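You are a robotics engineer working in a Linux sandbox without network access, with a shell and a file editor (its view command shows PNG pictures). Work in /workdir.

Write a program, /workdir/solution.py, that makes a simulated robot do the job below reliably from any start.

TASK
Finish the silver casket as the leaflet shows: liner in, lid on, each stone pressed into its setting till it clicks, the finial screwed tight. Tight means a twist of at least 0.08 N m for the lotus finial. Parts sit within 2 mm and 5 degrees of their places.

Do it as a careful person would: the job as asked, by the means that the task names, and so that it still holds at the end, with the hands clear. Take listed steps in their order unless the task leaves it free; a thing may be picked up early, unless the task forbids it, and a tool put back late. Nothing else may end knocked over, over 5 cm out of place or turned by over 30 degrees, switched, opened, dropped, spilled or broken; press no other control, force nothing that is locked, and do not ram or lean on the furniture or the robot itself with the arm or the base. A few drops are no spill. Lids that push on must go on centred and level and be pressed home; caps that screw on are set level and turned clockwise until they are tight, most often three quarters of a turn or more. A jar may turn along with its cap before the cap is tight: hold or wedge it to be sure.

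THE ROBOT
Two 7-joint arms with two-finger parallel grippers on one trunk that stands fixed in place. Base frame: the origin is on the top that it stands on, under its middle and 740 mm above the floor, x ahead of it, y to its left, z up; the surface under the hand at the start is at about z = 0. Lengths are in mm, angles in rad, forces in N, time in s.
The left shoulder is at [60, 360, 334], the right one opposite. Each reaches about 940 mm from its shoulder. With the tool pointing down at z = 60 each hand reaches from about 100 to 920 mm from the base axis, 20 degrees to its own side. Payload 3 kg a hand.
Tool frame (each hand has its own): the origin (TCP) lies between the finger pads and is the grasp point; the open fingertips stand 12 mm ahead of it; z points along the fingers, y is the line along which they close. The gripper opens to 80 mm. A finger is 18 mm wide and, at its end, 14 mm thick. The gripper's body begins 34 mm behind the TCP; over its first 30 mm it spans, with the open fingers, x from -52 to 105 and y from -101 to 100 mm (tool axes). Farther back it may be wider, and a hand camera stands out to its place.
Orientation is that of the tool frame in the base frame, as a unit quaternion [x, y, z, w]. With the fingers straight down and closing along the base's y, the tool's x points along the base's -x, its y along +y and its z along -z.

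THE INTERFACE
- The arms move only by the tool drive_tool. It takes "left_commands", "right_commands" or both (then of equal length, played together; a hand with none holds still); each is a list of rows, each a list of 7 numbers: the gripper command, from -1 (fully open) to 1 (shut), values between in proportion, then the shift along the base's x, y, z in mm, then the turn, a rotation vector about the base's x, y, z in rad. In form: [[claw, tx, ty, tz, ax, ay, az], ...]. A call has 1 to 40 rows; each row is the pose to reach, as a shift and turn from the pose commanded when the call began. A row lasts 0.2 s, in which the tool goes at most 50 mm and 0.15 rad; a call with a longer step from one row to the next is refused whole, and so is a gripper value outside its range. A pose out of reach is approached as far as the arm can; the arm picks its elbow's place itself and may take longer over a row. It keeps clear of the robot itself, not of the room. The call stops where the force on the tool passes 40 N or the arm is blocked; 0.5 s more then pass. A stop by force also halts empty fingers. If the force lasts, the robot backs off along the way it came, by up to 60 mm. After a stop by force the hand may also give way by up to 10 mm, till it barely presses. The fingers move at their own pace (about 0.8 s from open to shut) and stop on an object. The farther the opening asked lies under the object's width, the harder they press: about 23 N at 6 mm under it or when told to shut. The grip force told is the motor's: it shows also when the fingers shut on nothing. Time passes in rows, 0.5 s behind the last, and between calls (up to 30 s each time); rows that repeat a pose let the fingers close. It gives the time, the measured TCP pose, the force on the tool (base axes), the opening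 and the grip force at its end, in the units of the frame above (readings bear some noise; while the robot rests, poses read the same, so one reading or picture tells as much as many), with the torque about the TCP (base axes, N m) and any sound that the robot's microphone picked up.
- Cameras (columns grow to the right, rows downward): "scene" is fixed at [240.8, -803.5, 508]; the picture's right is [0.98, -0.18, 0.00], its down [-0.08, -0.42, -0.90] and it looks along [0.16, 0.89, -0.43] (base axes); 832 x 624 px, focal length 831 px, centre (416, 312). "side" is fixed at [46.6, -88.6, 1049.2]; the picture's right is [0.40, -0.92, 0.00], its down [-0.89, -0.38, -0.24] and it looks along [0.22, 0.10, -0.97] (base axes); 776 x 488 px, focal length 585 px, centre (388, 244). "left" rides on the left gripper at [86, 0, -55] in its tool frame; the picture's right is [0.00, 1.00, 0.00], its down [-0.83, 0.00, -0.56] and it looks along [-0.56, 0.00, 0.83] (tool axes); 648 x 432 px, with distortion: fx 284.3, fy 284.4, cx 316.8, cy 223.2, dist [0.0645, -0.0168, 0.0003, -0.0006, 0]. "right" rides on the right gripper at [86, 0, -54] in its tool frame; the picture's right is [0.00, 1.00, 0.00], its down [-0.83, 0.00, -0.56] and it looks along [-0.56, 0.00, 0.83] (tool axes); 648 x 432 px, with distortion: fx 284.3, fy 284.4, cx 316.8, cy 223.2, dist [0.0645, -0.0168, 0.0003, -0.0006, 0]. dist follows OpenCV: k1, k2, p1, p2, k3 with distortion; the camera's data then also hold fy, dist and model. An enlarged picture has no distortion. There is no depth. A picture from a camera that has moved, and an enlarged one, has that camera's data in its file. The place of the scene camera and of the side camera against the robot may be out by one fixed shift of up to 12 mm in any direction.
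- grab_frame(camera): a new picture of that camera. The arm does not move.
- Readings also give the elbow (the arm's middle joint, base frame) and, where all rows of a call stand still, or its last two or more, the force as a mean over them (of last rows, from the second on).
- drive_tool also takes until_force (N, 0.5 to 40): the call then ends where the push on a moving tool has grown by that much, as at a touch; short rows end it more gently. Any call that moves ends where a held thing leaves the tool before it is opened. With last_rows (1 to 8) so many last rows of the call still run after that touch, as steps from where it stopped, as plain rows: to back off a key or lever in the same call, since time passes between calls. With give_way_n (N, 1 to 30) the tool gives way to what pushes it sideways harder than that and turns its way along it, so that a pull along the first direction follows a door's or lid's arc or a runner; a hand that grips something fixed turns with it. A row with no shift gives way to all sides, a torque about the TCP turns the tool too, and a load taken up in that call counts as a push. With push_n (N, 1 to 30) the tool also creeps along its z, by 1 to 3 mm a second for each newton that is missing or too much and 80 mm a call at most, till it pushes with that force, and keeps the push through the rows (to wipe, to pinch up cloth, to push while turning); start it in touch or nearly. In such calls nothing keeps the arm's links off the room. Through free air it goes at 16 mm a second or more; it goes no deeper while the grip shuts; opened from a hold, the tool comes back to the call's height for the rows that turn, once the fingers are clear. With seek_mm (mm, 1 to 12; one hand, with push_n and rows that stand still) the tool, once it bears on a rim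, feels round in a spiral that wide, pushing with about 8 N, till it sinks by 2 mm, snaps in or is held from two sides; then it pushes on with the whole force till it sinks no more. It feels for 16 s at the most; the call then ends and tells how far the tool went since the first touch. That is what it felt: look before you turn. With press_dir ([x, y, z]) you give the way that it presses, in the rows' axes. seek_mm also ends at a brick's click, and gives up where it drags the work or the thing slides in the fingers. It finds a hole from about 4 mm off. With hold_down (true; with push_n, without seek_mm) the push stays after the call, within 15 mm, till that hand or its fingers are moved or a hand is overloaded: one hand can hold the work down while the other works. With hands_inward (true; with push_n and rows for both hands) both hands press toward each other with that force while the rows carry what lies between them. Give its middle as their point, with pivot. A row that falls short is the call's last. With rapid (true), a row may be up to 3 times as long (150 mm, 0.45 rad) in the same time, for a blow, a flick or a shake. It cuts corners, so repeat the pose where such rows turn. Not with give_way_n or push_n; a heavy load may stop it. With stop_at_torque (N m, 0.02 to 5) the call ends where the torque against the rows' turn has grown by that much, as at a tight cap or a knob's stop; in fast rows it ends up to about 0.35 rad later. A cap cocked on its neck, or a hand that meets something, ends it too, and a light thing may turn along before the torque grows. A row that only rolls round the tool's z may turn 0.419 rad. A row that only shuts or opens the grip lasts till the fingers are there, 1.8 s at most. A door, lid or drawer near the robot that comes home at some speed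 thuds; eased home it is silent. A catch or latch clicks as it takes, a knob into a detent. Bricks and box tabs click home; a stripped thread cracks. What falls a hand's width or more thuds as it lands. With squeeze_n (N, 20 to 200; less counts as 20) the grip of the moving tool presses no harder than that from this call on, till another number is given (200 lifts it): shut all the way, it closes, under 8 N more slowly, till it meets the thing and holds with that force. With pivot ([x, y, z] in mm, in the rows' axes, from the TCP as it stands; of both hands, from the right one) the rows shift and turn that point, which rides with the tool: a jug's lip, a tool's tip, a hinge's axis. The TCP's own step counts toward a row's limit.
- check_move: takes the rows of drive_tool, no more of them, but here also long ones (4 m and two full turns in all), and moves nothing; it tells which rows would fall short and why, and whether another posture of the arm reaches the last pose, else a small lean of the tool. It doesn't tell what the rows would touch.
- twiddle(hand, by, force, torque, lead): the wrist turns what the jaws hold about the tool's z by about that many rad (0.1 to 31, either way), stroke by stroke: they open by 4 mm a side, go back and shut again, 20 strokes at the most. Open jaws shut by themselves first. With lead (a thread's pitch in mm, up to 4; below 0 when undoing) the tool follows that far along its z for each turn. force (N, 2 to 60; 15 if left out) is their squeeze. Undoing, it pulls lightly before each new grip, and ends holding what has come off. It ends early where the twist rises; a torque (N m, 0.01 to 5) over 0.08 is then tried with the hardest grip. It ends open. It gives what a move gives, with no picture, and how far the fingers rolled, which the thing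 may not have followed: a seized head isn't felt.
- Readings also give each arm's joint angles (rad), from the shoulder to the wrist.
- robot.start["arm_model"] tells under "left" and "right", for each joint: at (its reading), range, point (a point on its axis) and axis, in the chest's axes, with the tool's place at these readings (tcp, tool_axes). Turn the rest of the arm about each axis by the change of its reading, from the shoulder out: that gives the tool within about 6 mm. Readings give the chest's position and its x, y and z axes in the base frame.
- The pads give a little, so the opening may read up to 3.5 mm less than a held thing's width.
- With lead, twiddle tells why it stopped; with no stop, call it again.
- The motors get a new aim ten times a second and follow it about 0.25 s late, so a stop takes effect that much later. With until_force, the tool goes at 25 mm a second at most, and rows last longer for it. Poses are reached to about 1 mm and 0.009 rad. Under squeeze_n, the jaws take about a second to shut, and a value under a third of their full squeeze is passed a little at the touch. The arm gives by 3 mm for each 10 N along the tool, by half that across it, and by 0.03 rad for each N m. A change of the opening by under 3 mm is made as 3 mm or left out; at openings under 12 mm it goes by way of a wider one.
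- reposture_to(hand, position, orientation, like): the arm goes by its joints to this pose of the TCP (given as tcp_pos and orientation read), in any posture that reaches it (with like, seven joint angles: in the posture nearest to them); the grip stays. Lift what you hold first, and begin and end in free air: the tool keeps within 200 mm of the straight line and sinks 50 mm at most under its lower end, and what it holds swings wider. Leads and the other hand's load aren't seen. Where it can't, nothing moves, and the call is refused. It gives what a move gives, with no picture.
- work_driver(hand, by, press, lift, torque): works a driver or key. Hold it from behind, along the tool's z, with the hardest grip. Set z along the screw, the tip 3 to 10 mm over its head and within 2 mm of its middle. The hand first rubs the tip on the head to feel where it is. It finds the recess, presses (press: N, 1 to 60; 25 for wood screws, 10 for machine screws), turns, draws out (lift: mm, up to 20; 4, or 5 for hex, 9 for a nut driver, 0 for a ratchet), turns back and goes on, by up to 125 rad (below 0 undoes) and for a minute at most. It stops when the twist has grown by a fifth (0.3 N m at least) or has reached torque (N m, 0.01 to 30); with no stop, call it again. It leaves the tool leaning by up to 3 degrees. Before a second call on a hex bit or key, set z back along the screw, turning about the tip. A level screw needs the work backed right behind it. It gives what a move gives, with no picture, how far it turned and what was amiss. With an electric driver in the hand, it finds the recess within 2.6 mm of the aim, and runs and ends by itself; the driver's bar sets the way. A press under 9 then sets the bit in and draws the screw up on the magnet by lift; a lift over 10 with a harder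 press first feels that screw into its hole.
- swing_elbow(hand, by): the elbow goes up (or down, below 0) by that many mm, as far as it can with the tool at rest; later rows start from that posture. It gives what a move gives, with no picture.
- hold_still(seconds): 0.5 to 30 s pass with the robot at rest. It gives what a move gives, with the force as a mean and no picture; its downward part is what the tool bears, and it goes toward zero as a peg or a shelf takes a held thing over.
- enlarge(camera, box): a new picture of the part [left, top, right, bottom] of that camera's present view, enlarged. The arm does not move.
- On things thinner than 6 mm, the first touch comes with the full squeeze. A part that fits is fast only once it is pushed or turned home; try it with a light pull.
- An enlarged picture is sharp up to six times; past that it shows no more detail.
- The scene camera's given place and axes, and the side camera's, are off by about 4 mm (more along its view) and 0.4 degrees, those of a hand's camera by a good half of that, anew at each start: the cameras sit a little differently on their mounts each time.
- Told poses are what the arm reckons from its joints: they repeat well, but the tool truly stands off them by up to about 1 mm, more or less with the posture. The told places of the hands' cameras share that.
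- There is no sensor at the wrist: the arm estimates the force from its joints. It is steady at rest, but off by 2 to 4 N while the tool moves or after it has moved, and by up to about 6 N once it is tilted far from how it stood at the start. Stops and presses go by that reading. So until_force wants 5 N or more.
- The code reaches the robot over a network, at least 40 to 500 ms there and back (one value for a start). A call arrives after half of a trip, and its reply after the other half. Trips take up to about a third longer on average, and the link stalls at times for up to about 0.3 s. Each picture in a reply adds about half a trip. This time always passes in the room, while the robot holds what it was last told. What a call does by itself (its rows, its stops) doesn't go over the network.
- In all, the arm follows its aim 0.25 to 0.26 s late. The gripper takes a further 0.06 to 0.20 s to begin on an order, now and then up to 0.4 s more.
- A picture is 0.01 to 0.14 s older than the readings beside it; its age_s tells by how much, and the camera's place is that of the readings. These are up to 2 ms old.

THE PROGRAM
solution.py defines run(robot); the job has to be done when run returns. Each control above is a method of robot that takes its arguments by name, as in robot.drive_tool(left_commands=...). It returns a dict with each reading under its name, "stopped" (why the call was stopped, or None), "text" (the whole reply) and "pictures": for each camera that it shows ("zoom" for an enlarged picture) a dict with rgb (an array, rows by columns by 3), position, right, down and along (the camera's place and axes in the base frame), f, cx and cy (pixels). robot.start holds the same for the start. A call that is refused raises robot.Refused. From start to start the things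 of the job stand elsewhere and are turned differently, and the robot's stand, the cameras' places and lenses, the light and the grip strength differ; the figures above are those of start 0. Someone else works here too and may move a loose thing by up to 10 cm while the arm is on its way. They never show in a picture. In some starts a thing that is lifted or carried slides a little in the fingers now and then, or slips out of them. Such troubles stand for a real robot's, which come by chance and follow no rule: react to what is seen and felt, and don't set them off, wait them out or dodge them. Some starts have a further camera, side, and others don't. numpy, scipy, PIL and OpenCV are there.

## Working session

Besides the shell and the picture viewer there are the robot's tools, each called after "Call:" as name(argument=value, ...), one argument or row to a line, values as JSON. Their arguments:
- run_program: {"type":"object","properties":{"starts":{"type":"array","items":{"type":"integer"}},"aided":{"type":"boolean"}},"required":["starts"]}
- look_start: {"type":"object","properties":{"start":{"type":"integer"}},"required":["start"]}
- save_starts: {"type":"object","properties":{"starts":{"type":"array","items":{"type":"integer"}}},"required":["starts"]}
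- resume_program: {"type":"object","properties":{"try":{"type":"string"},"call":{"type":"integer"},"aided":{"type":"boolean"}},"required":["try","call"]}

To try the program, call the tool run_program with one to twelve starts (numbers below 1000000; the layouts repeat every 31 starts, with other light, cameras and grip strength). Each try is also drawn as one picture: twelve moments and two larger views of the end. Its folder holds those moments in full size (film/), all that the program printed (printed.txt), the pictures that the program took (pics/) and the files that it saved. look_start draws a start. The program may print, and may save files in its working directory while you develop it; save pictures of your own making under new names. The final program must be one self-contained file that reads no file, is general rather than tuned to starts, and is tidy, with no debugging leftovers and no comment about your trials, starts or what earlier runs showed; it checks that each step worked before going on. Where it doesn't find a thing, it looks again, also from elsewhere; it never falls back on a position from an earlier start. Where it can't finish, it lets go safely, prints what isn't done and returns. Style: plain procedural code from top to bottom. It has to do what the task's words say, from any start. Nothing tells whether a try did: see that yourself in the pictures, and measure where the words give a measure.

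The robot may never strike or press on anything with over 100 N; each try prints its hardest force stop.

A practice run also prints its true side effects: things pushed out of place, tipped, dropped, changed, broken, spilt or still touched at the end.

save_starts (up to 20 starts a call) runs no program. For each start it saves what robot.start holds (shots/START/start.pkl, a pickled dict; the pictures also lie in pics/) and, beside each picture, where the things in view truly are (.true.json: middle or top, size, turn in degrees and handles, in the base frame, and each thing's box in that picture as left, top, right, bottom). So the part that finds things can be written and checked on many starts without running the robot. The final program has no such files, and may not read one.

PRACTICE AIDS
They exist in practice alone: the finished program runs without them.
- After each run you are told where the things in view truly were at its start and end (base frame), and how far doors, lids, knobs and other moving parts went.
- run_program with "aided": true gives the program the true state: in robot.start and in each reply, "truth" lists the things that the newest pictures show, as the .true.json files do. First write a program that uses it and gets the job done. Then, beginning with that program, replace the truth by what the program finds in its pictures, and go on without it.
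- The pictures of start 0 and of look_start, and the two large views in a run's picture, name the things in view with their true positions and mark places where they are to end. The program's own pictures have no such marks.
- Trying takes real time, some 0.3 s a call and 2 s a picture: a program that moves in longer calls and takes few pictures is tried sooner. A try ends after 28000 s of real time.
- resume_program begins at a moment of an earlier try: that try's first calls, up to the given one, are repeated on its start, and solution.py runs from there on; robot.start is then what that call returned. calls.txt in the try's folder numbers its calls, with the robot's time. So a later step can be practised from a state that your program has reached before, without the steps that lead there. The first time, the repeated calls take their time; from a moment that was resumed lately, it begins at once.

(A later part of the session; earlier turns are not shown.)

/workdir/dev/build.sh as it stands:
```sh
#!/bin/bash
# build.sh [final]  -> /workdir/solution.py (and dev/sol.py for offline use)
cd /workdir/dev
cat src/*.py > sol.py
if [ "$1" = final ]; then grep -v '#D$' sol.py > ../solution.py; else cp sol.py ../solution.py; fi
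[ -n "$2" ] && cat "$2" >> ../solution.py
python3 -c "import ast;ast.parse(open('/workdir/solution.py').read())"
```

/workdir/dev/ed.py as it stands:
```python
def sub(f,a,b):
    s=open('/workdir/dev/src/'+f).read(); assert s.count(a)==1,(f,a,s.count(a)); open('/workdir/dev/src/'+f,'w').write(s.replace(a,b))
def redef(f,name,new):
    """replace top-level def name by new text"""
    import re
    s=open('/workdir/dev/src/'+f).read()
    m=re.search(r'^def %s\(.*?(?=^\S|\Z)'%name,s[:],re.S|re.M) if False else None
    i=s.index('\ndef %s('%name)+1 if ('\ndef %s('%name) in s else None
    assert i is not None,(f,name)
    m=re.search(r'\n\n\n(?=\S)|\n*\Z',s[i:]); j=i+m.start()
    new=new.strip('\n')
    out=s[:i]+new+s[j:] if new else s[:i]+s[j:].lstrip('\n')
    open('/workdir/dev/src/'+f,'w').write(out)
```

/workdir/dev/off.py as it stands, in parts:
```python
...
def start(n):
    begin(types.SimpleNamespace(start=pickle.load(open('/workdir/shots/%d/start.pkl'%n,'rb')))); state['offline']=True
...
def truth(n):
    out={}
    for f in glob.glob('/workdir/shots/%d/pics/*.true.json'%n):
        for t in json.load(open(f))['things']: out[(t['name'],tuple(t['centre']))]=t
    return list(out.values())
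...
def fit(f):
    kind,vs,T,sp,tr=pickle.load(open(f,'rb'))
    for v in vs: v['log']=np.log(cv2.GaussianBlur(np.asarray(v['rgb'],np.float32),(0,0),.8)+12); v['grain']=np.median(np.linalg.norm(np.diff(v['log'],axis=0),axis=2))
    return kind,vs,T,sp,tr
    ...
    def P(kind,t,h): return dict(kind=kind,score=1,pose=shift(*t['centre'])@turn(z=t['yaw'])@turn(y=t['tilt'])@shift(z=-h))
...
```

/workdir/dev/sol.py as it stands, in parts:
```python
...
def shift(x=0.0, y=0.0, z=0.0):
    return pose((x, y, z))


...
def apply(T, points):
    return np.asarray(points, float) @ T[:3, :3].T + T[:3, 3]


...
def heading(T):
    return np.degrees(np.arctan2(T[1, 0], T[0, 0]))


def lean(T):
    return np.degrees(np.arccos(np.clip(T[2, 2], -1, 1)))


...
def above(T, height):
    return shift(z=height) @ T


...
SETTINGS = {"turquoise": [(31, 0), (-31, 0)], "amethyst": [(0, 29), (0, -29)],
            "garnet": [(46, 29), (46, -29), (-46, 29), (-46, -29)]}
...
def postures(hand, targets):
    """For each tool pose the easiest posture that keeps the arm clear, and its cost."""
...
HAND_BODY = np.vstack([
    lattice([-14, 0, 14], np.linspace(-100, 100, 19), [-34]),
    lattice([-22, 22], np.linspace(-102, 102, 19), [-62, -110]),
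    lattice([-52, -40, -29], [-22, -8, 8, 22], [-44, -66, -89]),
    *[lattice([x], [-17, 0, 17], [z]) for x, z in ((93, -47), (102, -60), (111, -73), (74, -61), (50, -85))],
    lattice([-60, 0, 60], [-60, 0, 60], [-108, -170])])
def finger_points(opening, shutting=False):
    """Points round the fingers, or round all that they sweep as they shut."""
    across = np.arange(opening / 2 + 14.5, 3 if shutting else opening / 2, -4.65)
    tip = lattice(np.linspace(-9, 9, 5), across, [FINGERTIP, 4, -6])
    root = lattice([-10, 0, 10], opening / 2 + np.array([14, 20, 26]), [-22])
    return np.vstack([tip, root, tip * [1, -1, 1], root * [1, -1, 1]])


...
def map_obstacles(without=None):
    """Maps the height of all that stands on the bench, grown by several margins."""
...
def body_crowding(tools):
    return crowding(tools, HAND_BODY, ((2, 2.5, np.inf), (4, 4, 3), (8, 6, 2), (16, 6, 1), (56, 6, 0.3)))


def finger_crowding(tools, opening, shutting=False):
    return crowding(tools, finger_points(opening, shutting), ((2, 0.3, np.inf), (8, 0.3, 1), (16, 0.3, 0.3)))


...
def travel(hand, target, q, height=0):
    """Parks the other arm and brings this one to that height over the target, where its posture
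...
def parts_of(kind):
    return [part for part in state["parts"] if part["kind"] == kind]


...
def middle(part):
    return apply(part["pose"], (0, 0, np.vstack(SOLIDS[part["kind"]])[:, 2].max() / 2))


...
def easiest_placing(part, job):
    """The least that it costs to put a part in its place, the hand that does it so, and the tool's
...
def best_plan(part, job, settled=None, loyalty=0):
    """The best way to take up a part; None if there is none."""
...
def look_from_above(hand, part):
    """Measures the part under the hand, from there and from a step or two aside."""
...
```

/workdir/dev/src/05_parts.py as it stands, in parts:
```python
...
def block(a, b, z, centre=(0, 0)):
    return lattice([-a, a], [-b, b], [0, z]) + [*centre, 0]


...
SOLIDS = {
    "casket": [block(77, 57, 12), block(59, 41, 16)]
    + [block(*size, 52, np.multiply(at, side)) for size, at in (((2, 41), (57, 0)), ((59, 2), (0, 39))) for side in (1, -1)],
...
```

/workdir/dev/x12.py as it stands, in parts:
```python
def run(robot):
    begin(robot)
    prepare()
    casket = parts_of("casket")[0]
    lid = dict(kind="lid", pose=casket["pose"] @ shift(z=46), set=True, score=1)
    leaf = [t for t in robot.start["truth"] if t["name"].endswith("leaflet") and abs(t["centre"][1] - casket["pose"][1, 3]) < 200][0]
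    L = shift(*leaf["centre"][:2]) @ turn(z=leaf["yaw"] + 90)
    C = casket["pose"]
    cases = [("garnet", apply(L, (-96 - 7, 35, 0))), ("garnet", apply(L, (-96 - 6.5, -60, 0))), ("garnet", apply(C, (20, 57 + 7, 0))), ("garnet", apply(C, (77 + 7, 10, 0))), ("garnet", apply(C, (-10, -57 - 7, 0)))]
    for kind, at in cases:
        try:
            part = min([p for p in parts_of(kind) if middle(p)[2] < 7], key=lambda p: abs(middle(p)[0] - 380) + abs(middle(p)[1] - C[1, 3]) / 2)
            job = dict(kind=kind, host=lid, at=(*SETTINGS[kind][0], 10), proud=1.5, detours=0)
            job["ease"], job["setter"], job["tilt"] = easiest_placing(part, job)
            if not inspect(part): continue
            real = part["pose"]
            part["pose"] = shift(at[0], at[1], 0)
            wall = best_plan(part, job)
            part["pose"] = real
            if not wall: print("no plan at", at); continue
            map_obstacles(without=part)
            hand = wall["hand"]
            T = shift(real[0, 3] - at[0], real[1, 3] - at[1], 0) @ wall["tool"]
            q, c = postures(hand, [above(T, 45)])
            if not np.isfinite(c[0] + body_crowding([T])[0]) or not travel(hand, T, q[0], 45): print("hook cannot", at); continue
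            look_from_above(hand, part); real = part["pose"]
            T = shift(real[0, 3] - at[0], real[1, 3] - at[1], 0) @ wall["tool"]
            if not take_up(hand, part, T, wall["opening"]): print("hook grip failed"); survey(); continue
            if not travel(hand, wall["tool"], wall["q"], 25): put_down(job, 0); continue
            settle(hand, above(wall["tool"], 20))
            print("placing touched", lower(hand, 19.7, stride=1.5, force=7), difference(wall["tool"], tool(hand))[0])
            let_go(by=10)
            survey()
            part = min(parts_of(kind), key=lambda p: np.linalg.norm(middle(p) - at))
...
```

```bash
cd /workdir/dev; python3 - <<'EOF'
from ed import *
sub('05_parts.py','block(77, 57, 12)','block(80, 58, 12)')
EOF
./build.sh dev; awk '$2>168 && $2<180' ../runs/057_start66/calls.txt | tr '\n' ';'; ls ../runs/057_start66/film; grep -n "plan\|swivel\|!!" ../runs/057_start66/trace.txt | head -12 | cut -c1-200; cat > _e.py <<'EOF'
from off import *
start(4)
f=sorted(glob.glob('/workdir/runs/057_start66/fit_0169*.pkl'))[0]; kind,vs,T,sp,tr=fit(f); H=vs[-1]['tool']; print(vs[-1]['hand'],H.round(2),heading(H)+180,np.degrees(np.arcsin(H[2,0])))
H=above(H,-45+6.65); P=apply(H,HAND_BODY); print(P[P[:,2].argsort()[:6]].round()); P=apply(H,finger_points(22)); print(P[P[:,2].argsort()[:3]].round(1))
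for t in truth(4):
    if abs(t['centre'][1]+250)<140: print(t['name'],t['centre'],t.get('size'))
EOF
python3 _e.py
```

```text
99 168.7 s drive_tool;100 168.9 s enlarge;101 172.7 s drive_tool;102 176.1 s drive_tool;103 177.7 s drive_tool;104 179.2 s drive_tool;105 179.6 s check_move;00_0s.png
01_22s.png
02_53s.png
03_91s.png
04_127s.png
05_173s.png
06_232s.png
07_304s.png
08_379s.png
09_482s.png
10_629s.png
11_748s.png
1:[2]   swivel left drive_tool [607.7 267.5 430. ] [ 0.07 -0.02  0.09  1.84  0.    1.32  0.17]
2:[2]   swivel right drive_tool [ 510.6 -154.6  296.8] [ 0.03 -0.12  0.39  2.3   0.06  0.96  0.38]
16:[214]   swivel right drive_tool [ 429.6 -249.3  430. ] [ 0.64 -0.25 -0.15  2.07 -0.34  1.81 -0.55]
28:[417] plan garnet [244. 196.   5.] ('r', 2.3, True, 120, 0, 0, 22)
31:[453] plan garnet [244.27 195.94   4.81] ('r', 23.7, False, 120, 0, 0, 22)
44:[634] plan garnet [328.  48.   5.] ('l', 10.1, False, 180, 11, 11.0, 22)
47:[668] plan garnet [326.24  47.     5.1 ] ('l', 33.7, False, 180, 16, 15.5, 22)Traceback (most recent call last):
  File "/workdir/dev/_e.py", line 3, in <module>
    f=sorted(glob.glob('/workdir/runs/057_start66/fit_0169*.pkl'))[0]; kind,vs,T,sp,tr=fit(f); H=vs[-1]['tool']; print(vs[-1]['hand'],H.round(2),heading(H)+180,np.degrees(np.arcsin(H[2,0])))
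      ~~~~~~~~~~~~~~~~~~~~~~~~~~~~~~~~~~~~~~~~~~~~~~~~~~~~~~~~~~~~^^^
IndexError: list index out of range
```

```bash
cd /workdir/dev; sed -i 's/fit_0169\*/fit_016[89]*/' _e.py; python3 _e.py
```

```text
left [[  -0.96   -0.      0.27  302.37]
 [  -0.      1.     -0.   -215.02]
 [  -0.27   -0.     -0.96   59.75]
 [   0.      0.      0.      1.  ]] 0.02690234406324521 -15.730321246975832
[[ 200. -198.   41.]
 [ 200. -215.   41.]
 [ 200. -232.   41.]
 [ 280. -115.   50.]
 [ 280. -126.   50.]
 [ 280. -137.   50.]]
[[ 297.  -189.5    7.4]
 [ 297.  -194.2    7.4]
 [ 297.  -198.8    7.4]]
oval turquoise [334.0, -130.0, 14.0] [16.0, 22.0, 11.0]
round garnet [312.0, -243.0, 5.0] [12.0, 12.0, 10.0]
round garnet [125.0, -152.0, 5.0] [12.0, 12.0, 10.0]
sorting board [377.0, -124.0, 4.0] [145.0, 160.0, 8.0]
teal-stone link [353.0, -342.0, 25.0] [40.0, 10.0, 34.0]
teal-stone link [293.0, -342.0, 25.0] [40.0, 10.0, 34.0]
```

```bash
cd /workdir/dev; python3 - <<'EOF'
s=open('x12.py').read()
a=s.index('    cases = ['); b=s.index('            look_from_above(hand, part); real')
s=s[:a]+'''    cases = [("garnet", apply(L, (-96 - 7, y, 0))) for y in (35, -60, 100)] + [("garnet", apply(C, (80 + 6.8, 10, 0)))]
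    for kind, at in cases:
        try:
            part = parts_of(kind)[0]
            job = dict(kind=kind, host=lid, at=(*SETTINGS[kind][0], 10), proud=1.5, detours=0)
            job["ease"], job["setter"], job["tilt"] = easiest_placing(part, job)
            real = part["pose"]
            part["pose"] = shift(at[0], at[1], 0)
            wall = best_plan(part, job)
            part["pose"] = real
            if not wall: print("no plan at", at); continue
            hand = wall["hand"]
            for part in parts_of(kind):
                real = part["pose"]
                map_obstacles(without=part)
                T = shift(real[0, 3] - at[0], real[1, 3] - at[1], round(middle(part)[2] / 8 - 0.6) * 8) @ wall["tool"]
                q, c = postures(hand, [above(T, 45)])
                if lean(real) < 8 and np.isfinite(c[0] + body_crowding([T])[0] + finger_crowding([T], wall["opening"], True)[0]) and travel(hand, T, q[0], 45): break
            else:
                print("hook cannot", at); continue
'''+s[b:].replace('real[1, 3] - at[1], 0)','real[1, 3] - at[1], real[2, 3])')
open('x12.py','w').write(s)
EOF
./build.sh dev x12.py
```

```text
(no output)
```

Call:
run_program(
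  starts=[79,57,49],
  aided=true,
)

```text
start 79: the program ran to its end; ended at 413 s after 243 calls; force stops 0; side effects: none; picture: runs/058_start79/film.png
truly, at the start (base frame, mm): velvet liner middle [391.0, 204.0, 14.0], turned 43.0 degrees; casket lid middle [198.0, 275.0, 16.0], turned -37.0 degrees; oval turquoise middle [363.0, 37.0, 6.0], turned 179.0 degrees; oval turquoise middle [134.0, 15.0, 6.0], turned -74.0 degrees; square amethyst middle [404.0, -69.0, 5.0], turned -150.0 degrees; square amethyst middle [140.0, -78.0, 5.0], turned 59.0 degrees; round garnet middle [266.0, -141.0, 13.0], turned -104.0 degrees; round garnet middle [411.0, 21.0, 5.0], turned -168.0 degrees; round garnet middle [488.0, -138.0, 5.0], turned 85.0 degrees; round garnet middle [245.0, -245.0, 5.0], turned -147.0 degrees; lotus finial middle [387.0, -219.0, 11.0], turned 158.0 degrees; leaflet middle [564.0, -510.0, 133.0], turned -90.0 degrees; leaflet middle [607.0, 113.0, 133.0], turned -86.0 degrees; teal-stone link middle [353.0, -342.0, 25.0], turned -90.0 degrees; teal-stone link middle [293.0, -342.0, 25.0], turned -90.0 degrees; link rest middle [290.0, -342.0, 7.0], turned -90.0 degrees
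truly, at the end (base frame, mm): velvet liner middle [391.0, 204.0, 14.0], turned 43.0 degrees; casket lid middle [198.0, 275.0, 16.0], turned -37.0 degrees; oval turquoise middle [363.0, 37.0, 6.0], turned 179.0 degrees; oval turquoise middle [134.0, 15.0, 6.0], turned -74.0 degrees; square amethyst middle [404.0, -69.0, 5.0], turned -150.0 degrees; square amethyst middle [140.0, -78.0, 5.0], turned 59.0 degrees; round garnet middle [326.0, -151.0, 13.0], turned -109.0 degrees; round garnet middle [411.0, 21.0, 5.0], turned -168.0 degrees; round garnet middle [472.0, 91.0, 5.0], turned -99.0 degrees; round garnet middle [245.0, -245.0, 5.0], turned -147.0 degrees; lotus finial middle [387.0, -219.0, 11.0], turned 158.0 degrees; teal-stone link middle [353.0, -342.0, 25.0], turned -90.0 degrees; leaflet middle [564.0, -510.0, 133.0], turned -90.0 degrees; leaflet middle [607.0, 113.0, 133.0], turned -86.0 degrees; teal-stone link middle [293.0, -342.0, 25.0], turned -90.0 degrees
  slipped
hook grip failed
hook grip failed
no plan at [252.91 146.28  -0.61]

start 57: the program ran to its end; ended at 514 s after 304 calls; force stops 0; side effects: none; picture: runs/058_start57/film.png
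truly, at the start (base frame, mm): velvet liner middle [103.0, 109.0, 14.0], turned 64.0 degrees; casket lid middle [250.0, 366.0, 16.0], turned 0.0 degrees; oval turquoise middle [419.0, -135.0, 6.0], turned -147.0 degrees; oval turquoise middle [393.0, -13.0, 6.0], turned -20.0 degrees; square amethyst middle [418.0, 25.0, 5.0], turned 50.0 degrees; square amethyst middle [258.0, 192.0, 5.0], turned -101.0 degrees; round garnet middle [186.0, -216.0, 5.0], turned 72.0 degrees; round garnet middle [337.0, -236.0, 5.0], turned -15.0 degrees; round garnet middle [263.0, -139.0, 13.0], turned -88.0 degrees; round garnet middle [375.0, 123.0, 5.0], turned 88.0 degrees; lotus finial middle [139.0, -59.0, 10.0], turned 122.0 degrees; leaflet middle [575.0, 159.0, 133.0], turned -97.0 degrees; leaflet middle [564.0, -510.0, 133.0], turned -90.0 degrees; teal-stone link middle [353.0, -342.0, 25.0], turned -90.0 degrees; teal-stone link middle [293.0, -342.0, 25.0], turned -90.0 degrees; link rest middle [290.0, -342.0, 7.0], turned -90.0 degrees
truly, at the end (base frame, mm): velvet liner middle [103.0, 109.0, 14.0], turned 64.0 degrees; casket lid middle [250.0, 366.0, 16.0], turned 0.0 degrees; oval turquoise middle [419.0, -135.0, 6.0], turned -147.0 degrees; oval turquoise middle [393.0, -13.0, 6.0], turned -20.0 degrees; square amethyst middle [418.0, 25.0, 5.0], turned 50.0 degrees; square amethyst middle [258.0, 192.0, 5.0], turned -101.0 degrees; round garnet middle [186.0, -216.0, 5.0], turned 72.0 degrees; round garnet middle [337.0, -236.0, 5.0], turned -15.0 degrees; round garnet middle [302.0, 244.0, 5.0], turned 50.0 degrees; round garnet middle [375.0, 123.0, 5.0], turned 88.0 degrees; lotus finial middle [139.0, -59.0, 10.0], turned 122.0 degrees; leaflet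 middle [575.0, 159.0, 133.0], turned -97.0 degrees; teal-stone link middle [353.0, -342.0, 25.0], turned -90.0 degrees; leaflet middle [564.0, -510.0, 133.0], turned -90.0 degrees; teal-stone link middle [293.0, -342.0, 25.0], turned -90.0 degrees
placing touched True [0.3  0.3  0.38]
garnet wanted [477.03 206.29   0.  ] is [475.77 208.34   4.66] lean 0 plan ('right', 14.1, 50, array([-6.  ,  0.  , 11.95]), 22.01008107501417)
  taken, width 10.6
  put down True [301.17 245.33   0.04  23.75   0.08]
hook cannot [465.46 112.     0.  ]
no plan at [484.95 270.81   0.  ]
placing touched False [-0.    0.52  0.23]
garnet wanted [253.99 147.52   1.04] is [254.67 147.65   4.73] lean 0 plan ('right', 8.0, 0, array([ 5.98,  0.  , 10.24]), 21.997042282959313)
  taken, width 10.8
  put down True [301.91 244.83   0.2    7.33   0.14]

start 49: the program ran to its end; ended at 395 s after 187 calls; force stops 0; side effects: none; picture: runs/058_start49/film.png
truly, at the start (base frame, mm): velvet liner middle [337.0, 210.0, 14.0], turned -104.0 degrees; casket lid middle [231.0, 372.0, 16.0], turned 12.0 degrees; oval turquoise middle [172.0, -179.0, 6.0], turned 37.0 degrees; oval turquoise middle [362.0, -6.0, 14.0], turned -107.0 degrees; square amethyst middle [310.0, 86.0, 5.0], turned -79.0 degrees; square amethyst middle [176.0, 280.0, 5.0], turned -25.0 degrees; round garnet middle [295.0, -225.0, 5.0], turned 174.0 degrees; round garnet middle [413.0, -122.0, 5.0], turned -94.0 degrees; round garnet middle [409.0, -181.0, 5.0], turned -10.0 degrees; round garnet middle [226.0, -125.0, 13.0], turned -103.0 degrees; lotus finial middle [307.0, -49.0, 19.0], turned -56.0 degrees; leaflet middle [500.0, 170.0, 133.0], turned -89.0 degrees; leaflet middle [514.0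, -460.0, 133.0], turned -90.0 degrees; teal-stone link middle [303.0, -292.0, 25.0], turned -90.0 degrees; teal-stone link middle [243.0, -292.0, 25.0], turned -90.0 degrees; link rest middle [240.0, -292.0, 7.0], turned -90.0 degrees
truly, at the end (base frame, mm): velvet liner middle [337.0, 210.0, 14.0], turned -104.0 degrees; casket lid middle [231.0, 372.0, 16.0], turned 12.0 degrees; oval turquoise middle [172.0, -179.0, 6.0], turned 37.0 degrees; oval turquoise middle [362.0, -6.0, 14.0], turned -107.0 degrees; square amethyst middle [310.0, 86.0, 5.0], turned -79.0 degrees; square amethyst middle [176.0, 280.0, 5.0], turned -25.0 degrees; round garnet middle [295.0, -225.0, 5.0], turned 174.0 degrees; round garnet middle [413.0, -122.0, 5.0], turned -94.0 degrees; round garnet middle [67.0, 92.0, 5.0], turned 172.0 degrees; round garnet middle [226.0, -125.0, 13.0], turned -103.0 degrees; lotus finial middle [307.0, -49.0, 19.0], turned -56.0 degrees; leaflet middle [500.0, 170.0, 133.0], turned -89.0 degrees; leaflet middle [514.0, -460.0, 133.0], turned -90.0 degrees; teal-stone link middle [303.0, -292.0, 25.0], turned -90.0 degrees; teal-stone link middle [243.0, -292.0, 25.0], turned -90.0 degrees
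no plan at [396.4 203.2   0. ]
placing touched False [ 0.19 -0.21  0.88]
garnet wanted [398.06 108.21   0.  ] is [396.27 107.79   4.79] lean 0 plan ('right', 9.9, 38, array([-3.23,  0.  , 13.63]), 22.029875159134505)
  taken, width 10.5
  put down False [ 58.46 146.05   0.    53.83   0.  ]
no plan at [395.27 268.19   0.  ]
no plan at [203.53 196.51  -1.1 ]
```

```bash
cd /workdir; ls; ls dev dev/src; wc -l dev/src/*.py; cat dev/build.sh
```

```text
dev
list.txt
pics
plot_layouts.py
runs
shots
solution.py
start0
tools_list.py
v
dev:
_a.py
_b.py
_c.py
_e.py
_x.py
a1.py
base.py
build.sh
c1.py
c2.py
c3.py
c4.py
c5.py
c6.py
e1.py
e2.py
e3.py
e4.py
e5.py
e6.py
e7.py
e8.py
e9.py
ed.py
k004.npy
lid004.npy
mont.py
off.py
p1.py
p2.py
resume.sh
sol.py
src
src_bak11
src_bak12
src_bak13
st.py
sum.sh
sv.py
t.py
t1.py
t2.py
t_all.py
t_all2.py
t_box.py
t_cal.py
t_false.py
t_fin.py
t_fin2.py
t_fin3.py
t_held.py
t_ov.py
t_plan.py
t_res.py
t_seq.py
t_shape.py
t_st.py
t_survey.py
t_wall.py
t_why.py
tr.sh
vis.py
x1.py
x10.py
x11.py
x12.py
x2.py
x3.py
x4.py
x5.py
x6.py
x7.py
x8.py
x9.py

dev/src:
00_head.py
05_parts.py
10_kin.py
20_room.py
30_move.py
40_see.py
45_fit.py
50_survey.py
55_measure.py
60_plan.py
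70_handle.py
80_assemble.py
90_main.py
99_trace.py
    91 dev/src/00_head.py
    70 dev/src/05_parts.py
    85 dev/src/10_kin.py
   104 dev/src/20_room.py
   276 dev/src/30_move.py
    65 dev/src/40_see.py
   146 dev/src/45_fit.py
   252 dev/src/50_survey.py
   231 dev/src/55_measure.py
   268 dev/src/60_plan.py
   151 dev/src/70_handle.py
   223 dev/src/80_assemble.py
    68 dev/src/90_main.py
    21 dev/src/99_trace.py
  2051 total
#!/bin/bash
# build.sh [final]  -> /workdir/solution.py (and dev/sol.py for offline use)
cd /workdir/dev
cat src/*.py > sol.py
if [ "$1" = final ]; then grep -v '#D$' sol.py > ../solution.py; else cp sol.py ../solution.py; fi
[ -n "$2" ] && cat "$2" >> ../solution.py
python3 -c "import ast;ast.parse(open('/workdir/solution.py').read())"
```

```bash
cd /workdir; cp -r dev/src dev/src_bak14; dev/build.sh final; wc -l solution.py; sed -n 1,420p solution.py
```

```text
1989 solution.py
"""Finish the silver casket: liner in, lid on, stones pressed home, finial screwed tight.

Lengths are in mm and angles in degrees (joint angles in rad). Poses are 4x4 matrices.
A part's own frame has its origin in the middle of its underside and z up.
"""
import cv2
import numpy as np
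from scipy.optimize import least_squares
from scipy.spatial.transform import Rotation

HANDS = ("left", "right")
SIDE = {"left": 1, "right": -1}
FINGERTIP = 12.0        # how far the fingertips stand ahead of the grasp point
TRANSITS = (150, 200, 270, 360)     # heights of the grasp point on the way from place to place
PARKING = (170, 760, 430)           # where the idle hand waits, on its own side
CEILING = 112.0         # how high a tool that points straight down can go close to its own shoulder

state = {}              # the robot, its latest readings and what is known of the bench


class Stuck(Exception):
    """The job cannot go on."""


class Slipped(Exception):
    """The held part has left the fingers."""


# ---------------------------------------------------------------- geometry

def pose(position=(0, 0, 0), axes=np.eye(3)):
    T = np.eye(4)
    T[:3, :3], T[:3, 3] = axes, position
    return T


def shift(x=0.0, y=0.0, z=0.0):
    return pose((x, y, z))


def turn(x=0.0, y=0.0, z=0.0):
    return pose(axes=Rotation.from_rotvec([x, y, z], degrees=True).as_matrix())


def inverse(T):
    return pose(-T[:3, :3].T @ T[:3, 3], T[:3, :3].T)


def apply(T, points):
    return np.asarray(points, float) @ T[:3, :3].T + T[:3, 3]


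def unit(v):
    return v / (np.linalg.norm(v, axis=-1, keepdims=True) + 1e-12)


def downward(yaw, tilt=0.0):
    """A tool that points down, leaning toward the heading yaw by tilt (camera side up)."""
    return turn(z=yaw) @ turn(y=180 + tilt)


def heading(T):
    return np.degrees(np.arctan2(T[1, 0], T[0, 0]))


def lean(T):
    return np.degrees(np.arccos(np.clip(T[2, 2], -1, 1)))


def difference(A, B):
    """The shift and the rotation vector (rad) that take pose A to pose B."""
    return B[:3, 3] - A[:3, 3], Rotation.from_matrix(B[:3, :3] @ A[:3, :3].T).as_rotvec()


def apart(A, B):
    step, spin = difference(A, B)
    return np.linalg.norm(step), np.degrees(np.linalg.norm(spin))


def above(T, height):
    return shift(z=height) @ T


def at_height(T, z):
    return shift(z=z - T[2, 3]) @ T


def lattice(xs, ys, zs):
    return np.stack(np.meshgrid(xs, ys, zs, indexing="ij"), -1).reshape(-1, 3).astype(float)


# ---------------------------------------------------------------- the parts' shapes
# Edges are arrays of points, each with the direction of the edge there.

def rectangle(a, b, z, centre=(0, 0), spacing=3.0):
    corners = np.array([[a, b, z], [-a, b, z], [-a, -b, z], [a, -b, z]], float) + [*centre, 0]
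    return np.vstack([line(p, q, spacing) for p, q in zip(corners, np.roll(corners, -1, 0))])


def line(p, q, spacing=3.0):
    p, q = np.array(p, float), np.array(q, float)
    count = max(2, round(np.linalg.norm(q - p) / spacing))
    share = (np.arange(count)[:, None] + 0.5) / count
    return np.stack([p + share * (q - p), np.tile(unit(q - p), (count, 1))], 1)


def oval(a, b, z, centre=(0, 0), count=16):
    angle = np.arange(count) * 2 * np.pi / count
    points = np.c_[centre[0] + a * np.cos(angle), centre[1] + b * np.sin(angle), np.full(count, z)]
    return np.stack([points, unit(np.c_[-a * np.sin(angle), b * np.cos(angle), 0 * angle])], 1)


def block(a, b, z, centre=(0, 0)):
    return lattice([-a, a], [-b, b], [0, z]) + [*centre, 0]


def slab(a, b, z):
    return lattice(np.linspace(-a, a, 11), np.linspace(-b, b, 8), [0, z])


def layered(outline, profile):
    """The corners of a solid whose outline is scaled as the profile says at each height."""
    return np.vstack([outline * [scale, scale, 0] + [0, 0, z] for scale, z in profile])


def cabochon(outline, a, b, crown):
    """The six rings of a stone's corners: chamfered base, upright wall and crown."""
    return np.vstack([outline * [a - 0.65, b - 0.65, 0], layered(outline * [a, b, 0], [(1, 0.7), (1, 7)] + crown)])


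LID_TOP = 10.0          # the lid's top face, over the lid's underside
BOSS_TOP = 24.0
PITCH = 0.8             # of the stud on the boss, which the finial runs down by about six turns
STONES = ("turquoise", "amethyst", "garnet")
SETTINGS = {"turquoise": [(31, 0), (-31, 0)], "amethyst": [(0, 29), (0, -29)],
            "garnet": [(46, 29), (46, -29), (-46, 29), (-46, -29)]}
HUES = {"turquoise": (-1, 1, 0), "amethyst": (0, -1, 1), "garnet": (1, -1, 0)}   # weights of log RGB
FINIAL_PROFILE = [(9, 0), (9, 9), (10.3, 12), (10.3, 20), (7.8, 26), (3, 31), (0.8, 34)]
DOME = [(0.93, 8), (0.74, 9.1), (0.4, 10)]
CORNERS = {
    "turquoise": cabochon(oval(1, 1, 0)[:, 0], 8, 11, [(0.9, 9.1), (0.74, 10), (0.4, 11)]),
    "amethyst": cabochon(block(1, 1, 0)[[0, 4, 6, 2]], 6.5, 6.5, DOME),
    "garnet": cabochon(oval(1, 1, 0, count=20)[:, 0], 6, 6, DOME),
    "finial": layered(oval(1, 1, 0, count=24)[:, 0], FINIAL_PROFILE)}
SOLIDS = {
    "casket": [block(80, 58, 12), block(59, 41, 16)]
    + [block(*size, 52, np.multiply(at, side)) for size, at in (((2, 41), (57, 0)), ((59, 2), (0, 39))) for side in (1, -1)],
    "liner": [slab(54, 36, 28)],
    "lid": [slab(59, 41, LID_TOP), block(7, 7, BOSS_TOP), block(2.5, 2.5, 32)]
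    + [block(8, 8 + 4 * (kind == "turquoise"), LID_TOP + 3.4, at) for kind in STONES for at in SETTINGS[kind]],
    "board": [block(72.5, 80, 8)],
    **{kind: [corners] for kind, corners in CORNERS.items()}}
EDGES = {
    "casket": np.vstack([rectangle(58, 40, 52), rectangle(54.7, 36.7, 50.7)]),
    "liner": np.vstack([rectangle(54, 36, 27), rectangle(51, 33, 27)] + [line((x, -31, 27.5), (x, 31, 27.5), 2) for x in (3, -3)]),
    "lid": np.vstack([rectangle(59, 41, LID_TOP - 1.05)]
                     + [rectangle(12.5, 7, LID_TOP, (x, y), 1.8) for x in (23.5, -23.5) for y in (29, -29)]),
    "board": rectangle(72.5, 80, 8)}
SKIRTS = {"liner": rectangle(54, 36, 2.4), "lid": rectangle(59, 41, 6)}   # seen from outside only


# ---------------------------------------------------------------- the arms' kinematics

def forward(hand, q):
    """Tool positions and axes, and each joint's point and axis, for rows of joint angles."""
    model = state["arms"][hand]
    R = np.tile(np.eye(3), (len(q), 1, 1))
    origin = np.tile(state["chest"], (len(q), 1))
    points, axes = [], []
    for j in range(7):
        axis, point = unit(np.array(model["axis"][j])), np.array(model["point"][j])
        points.append(R @ point + origin)
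        axes.append(R @ axis)
        K = np.cross(np.eye(3), axis)
        angle = (q[:, j] - model["at"][j])[:, None, None]
        R = R @ (np.eye(3) + np.sin(angle) * K + (1 - np.cos(angle)) * (K @ K))
        origin = points[-1] - R @ point
    return (R @ np.array(model["tcp"]) + origin, R @ np.array(model["tool_axes"]).T,
            np.stack(points, 1), np.stack(axes, 1))


def strain(hand, q):
    """How awkward postures are (near joint limits, twisted), and the gradient of that."""
    low, high = np.array(state["arms"][hand]["range"]).T
    under, over = np.exp((low - q) / 0.15), np.exp((q - high) / 0.15)
    twist = np.array([0, 0, 0.6, 0, 0.3, 0, 0])
    return (4 * (under + over) + twist * q * q).sum(1), 4 * (over - under) / 0.15 + 2 * twist * q


def solve_joints(hand, targets, q, rounds, relax=0.0):
    """Damped least squares from the rows of q to the targets; also tells which got there."""
    low, high = np.array(state["arms"][hand]["range"]).T
    for k in range(rounds):
        tcp, R, points, axes = forward(hand, q)
        spin = 0.5 * np.cross(R, targets[:, :3, :3], axis=1).sum(2)
        error = np.c_[(targets[:, :3, 3] - tcp) / 300, spin]
        J = np.concatenate([np.cross(axes, tcp[:, None] - points) / 300, axes], 2)
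        drift = np.clip(-relax * (k < rounds - 5) * strain(hand, q)[1], -0.1, 0.1)
        wanted = error - (drift[:, None] @ J)[:, 0]
        normal = J.transpose(0, 2, 1) @ J + 3e-4 * np.eye(6)
        step = drift + (J @ np.linalg.solve(normal, wanted[..., None]))[..., 0]
        step /= np.maximum(1, np.abs(step).max(1, keepdims=True) / 0.4)
        q = np.clip(q + step, low + 0.07, high - 0.07)
    facing = (R * targets[:, :3, :3]).sum((1, 2)) > 2
    return q, facing & (np.linalg.norm(error, axis=1) < 0.004)


def shoulder_gap(hand, q):
    """For each posture, how far the wrist stays from the other arm's shoulder."""
    wrist = forward(hand, q)[2][:, [4, 6]]
    return np.linalg.norm(wrist - state["chest"] - (60, -360 * SIDE[hand], 0), axis=2).min(1)


def trespass(hand, q):
    """A cost for postures that come near a shoulder, bend the wrist back or are like one that was refused."""
    gap = shoulder_gap(hand, q)
    cost = np.where(gap < 230, np.inf, np.maximum(290 - gap, 0) / 20)
    tcp, R, points, _ = forward(hand, q)
    cramped = np.linalg.norm((tcp - 207 * R[:, :, 2] - points[:, 0])[:, :2], axis=1) < 194
    cost += np.where(q[:, 5] > 0, 0, np.where(cramped, np.inf, 4))
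    for refused in state["refused"][hand]:
        cost += 6 * (np.abs(q - refused) < [0.2] * 6 + [0.6]).all(1)
    return cost


def postures(hand, targets):
    """For each tool pose the easiest posture that keeps the arm clear, and its cost."""
    low, high = np.array(state["arms"][hand]["range"]).T
    seeds = np.array([[0, 0.1, a, 2.4, b, 0.9, 0] for a in (0, -1, 1) for b in (0, -1.5, 1.5)]
                     + [[0, 0.25, 1.3 * way, 2.8, 2.4 * way, -0.35, 0] for way in (1, -1)])   # the wrist bent back
    goals = np.repeat(np.array(targets), len(seeds), 0)
    q = np.tile(seeds, (len(targets), 1))
    tcp, R, points, axes = forward(hand, q)
    have, want = (tcp - points[:, 0]) @ [1, 1j, 0], (goals[:, :3, 3] - points[:, 0]) @ [1, 1j, 0]
    q[:, 0] = axes[:, 0, 2] * np.angle(want / have)
    tcp, R, points, axes = forward(hand, q)
    roll = np.arctan2((goals[:, :3, 0] * np.cross(axes[:, 6], R[:, :, 0])).sum(1),
                      (goals[:, :3, 0] * R[:, :, 0]).sum(1))
    middle = (low[6] + high[6]) / 2
    q[:, 6] = (roll - middle + np.pi) % (2 * np.pi) + middle - np.pi
    q, reached = solve_joints(hand, goals, np.clip(q, low, high), 28, relax=0.15)
    cost = np.where(reached & (arm_clearance(hand, q) > 0), strain(hand, q)[0] + trespass(hand, q), np.inf)
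    cost, q = cost.reshape(len(targets), -1), q.reshape(len(targets), -1, 7)
    return q[np.arange(len(q)), cost.argmin(1)], cost.min(1)


# ---------------------------------------------------------------- keeping clear of things

CELL = 2.0                                  # the bench is mapped in squares of this size
MAP_X, MAP_Y = np.meshgrid(np.arange(-200, 800, CELL), np.arange(-900, 900, CELL), indexing="ij")
PLATE = 104.0                               # the height of the plate that juts out from the camera post

HAND_BODY = np.vstack([
    lattice([-14, 0, 14], np.linspace(-100, 100, 19), [-34]),
    lattice([-22, 22], np.linspace(-102, 102, 19), [-62, -110]),
    lattice([-52, -40, -29], [-22, -8, 8, 22], [-44, -66, -89]),
    *[lattice([x], [-17, 0, 17], [z]) for x, z in ((93, -47), (102, -60), (111, -73), (74, -61), (50, -85))],
    lattice([-60, 0, 60], [-60, 0, 60], [-108, -170])])


def finger_points(opening, shutting=False):
    """Points round the fingers, or round all that they sweep as they shut."""
    across = np.arange(opening / 2 + 14.5, 3 if shutting else opening / 2, -4.65)
    tip = lattice(np.linspace(-9, 9, 5), across, [FINGERTIP, 4, -6])
    root = lattice([-10, 0, 10], opening / 2 + np.array([14, 20, 26]), [-22])
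    return np.vstack([tip, root, tip * [1, -1, 1], root * [1, -1, 1]])


def cells(points):
    """The map's row and column under each point."""
    i = np.rint((points[..., 0] - MAP_X[0, 0]) / CELL).astype(int)
    j = np.rint((points[..., 1] - MAP_Y[0, 0]) / CELL).astype(int)
    return i.clip(0, MAP_X.shape[0] - 1), j.clip(0, MAP_X.shape[1] - 1)


def disc(radius):
    steps = np.arange(-round(radius / CELL), round(radius / CELL) + 1) * CELL
    return (np.hypot(steps[:, None], steps) < radius + 0.9).astype(np.uint8)


def distance_within(mask):
    """For each square of the mask, how far away the nearest square outside it is."""
    return cv2.distanceTransform(mask.astype(np.uint8), cv2.DIST_L2, 3) * CELL


def footprint(points):
    """The map's squares under the convex hull of the points."""
    mask = np.zeros(MAP_X.shape, np.uint8)
    i, j = cells(points)
    cv2.fillConvexPoly(mask, cv2.convexHull(np.c_[j, i].astype(np.int32)), 1)
    return mask > 0


def robot_heights():
    """The heights of the robot's own fixed parts: camera post, its leaning pole, arm bases."""
    x, y = MAP_X, np.abs(MAP_Y)
    shoulder = np.hypot(np.maximum(x - 60, 0), y - 360)
    return np.max([
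        46.0 * (np.hypot(x, y) < 51),
        62.0 * ((x < 36) & (y < 36)),
        PLATE * ((x < 73) & (y < 29)),
        (y < 22) * np.clip(115 + 3.7 * (20 - x), 0, 900),
        142.0 * (shoulder < 101),
        400.0 * (shoulder < 70)], 0).astype(np.float32)


def map_obstacles(without=None):
    """Maps the height of all that stands on the bench, grown by several margins."""
    heights = state["ground"].copy()
    for part in state["parts"]:
        if part is not without:
            for solid in SOLIDS[part["kind"]]:
                points = apply(part["pose"], solid)
                heights = np.maximum(heights, footprint(points) * np.float32(points[:, 2].max()))
    state["heights"] = {margin: cv2.dilate(heights, disc(margin)) for margin in (2, 4, 8)}
    for margin in range(16, 89, 8):
        state["heights"][margin] = cv2.dilate(state["heights"][margin - 8], disc(8))


def clearance(tools, points, margin):
    """For each tool pose, how far the lowest of its points stays over the obstacles."""
    tools = np.array(tools)
    placed = points @ tools[:, :3, :3].transpose(0, 2, 1) + tools[:, None, :3, 3]
    heights = state["heights"][margin][cells(placed)]
    under_plate = (heights == PLATE) & (placed[..., 0] > 54 + margin) & (placed[..., 2] < 70)
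    return (placed[..., 2] - heights * ~under_plate).min(1)


def crowding(tools, points, prices):
    """A cost for each tool pose: the prices of the margins within which its points come near a thing."""
    return sum(np.where(clearance(tools, points, margin) < spare, price, 0) for margin, spare, price in prices)


def body_crowding(tools):
    return crowding(tools, HAND_BODY, ((2, 2.5, np.inf), (4, 4, 3), (8, 6, 2), (16, 6, 1), (56, 6, 0.3)))


def finger_crowding(tools, opening, shutting=False):
    return crowding(tools, finger_points(opening, shutting), ((2, 0.3, np.inf), (8, 0.3, 1), (16, 0.3, 0.3)))


def arm_clearance(hand, q, margin=48):
    """For each posture, how far the forearm and the wrist stay over the obstacles."""
    tcp, R, points, _ = forward(hand, q)
    elbow, wrist, flange = points[:, 3], points[:, 4], tcp - 195 * R[:, :, 2]
    balls = np.stack([flange] + [wrist + k * (elbow - wrist) for k in (-0.05, 0.1, 0.25, 0.4)], 1)
    spare = (balls[..., 2] - 56 - state["heights"][margin][cells(balls)]).min(1)
    return np.minimum(spare, elbow[:, 2] - 330)


# ---------------------------------------------------------------- moving

def call(control, **arguments):
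    """Calls a control of the robot, keeps its readings and what was heard, and watches the held part."""
    reply = getattr(state["robot"], control)(**arguments)
    if "left_tcp_pos" in reply:
        state["now"] = reply
    state["heard"] += str(reply.get("heard") or "")
    if state["held"] and ("left the tool" in str(reply.get("stopped")) or reading(state["held"][0], "width") < 1):
        state["held"] = None
        raise Slipped()
    return reply


def reading(hand, name):
    return np.array(state["now"][f"{hand}_{name}"], float)


def holds(hand, part):
    """Whether the fingers stand as far apart as a proper grip on the part has them."""
    return reading(hand, "width") > {"liner": 1.5, "lid": 11, "finial": 13}.get(part["kind"], 6)


def tool(hand):
    return pose(reading(hand, "tcp_pos"), Rotation.from_quat(reading(hand, "orientation")).as_matrix())


def rows_for(hand, changes):
    """Commands that take the tool through these shifts and turns, the grip staying as it is."""
    claw = 1 - state["opening"][hand] / 40
    return {f"{hand}_commands": [[float(v) for v in (claw, *step, *spin)] for step, spin in changes]}


def nudge(hand, step, spin=(0, 0, 0), stride=45.0, rest=0, **options):
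    """Shifts and turns the tool from where it was last sent. True if nothing stopped it."""
    step, spin = np.array(step, float), np.array(spin, float)
    count = min(int(np.ceil(max(np.linalg.norm(step) / stride, np.linalg.norm(spin) / 0.14, 1))), 40 - rest)
    shares = [k / count for k in range(1, count + 1)] + [1.0] * rest
    return not call("drive_tool", **rows_for(hand, [(s * step, s * spin) for s in shares]), **options)["stopped"]


def can_reach(hand, targets):
    """Whether the robot can take the tool through these poses from where it is."""
    text = call("check_move", **rows_for(hand, [difference(tool(hand), T) for T in targets]))["text"]
    return "fall short" not in text


def move(hand, target, **options):
    """Moves the tool in a straight line. True if it got there."""
    free = nudge(hand, *difference(tool(hand), target), **options)
    gap, angle = apart(tool(hand), target)
    return free and gap < 4 and angle < 2


def settle(hand, target, within=0.3, **options):
    """Corrects the tool's pose until it reads as the target."""
    for share in (1, 0.8, 0.6, 0.6, 0.6):
        step, spin = difference(tool(hand), target)
        free = nudge(hand, share * step, share * spin, stride=1.5 if options else 4.0, rest=2, **options)
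        gap, angle = apart(tool(hand), target)
        if not free or gap < within and angle < 0.5:
            break


def set_opening(hand, opening):
    state["opening"][hand] = float(np.clip(opening, 0, 80))
    nudge(hand, (0, 0, 0))


def lower(hand, depth, stride=3.0, force=9):
```

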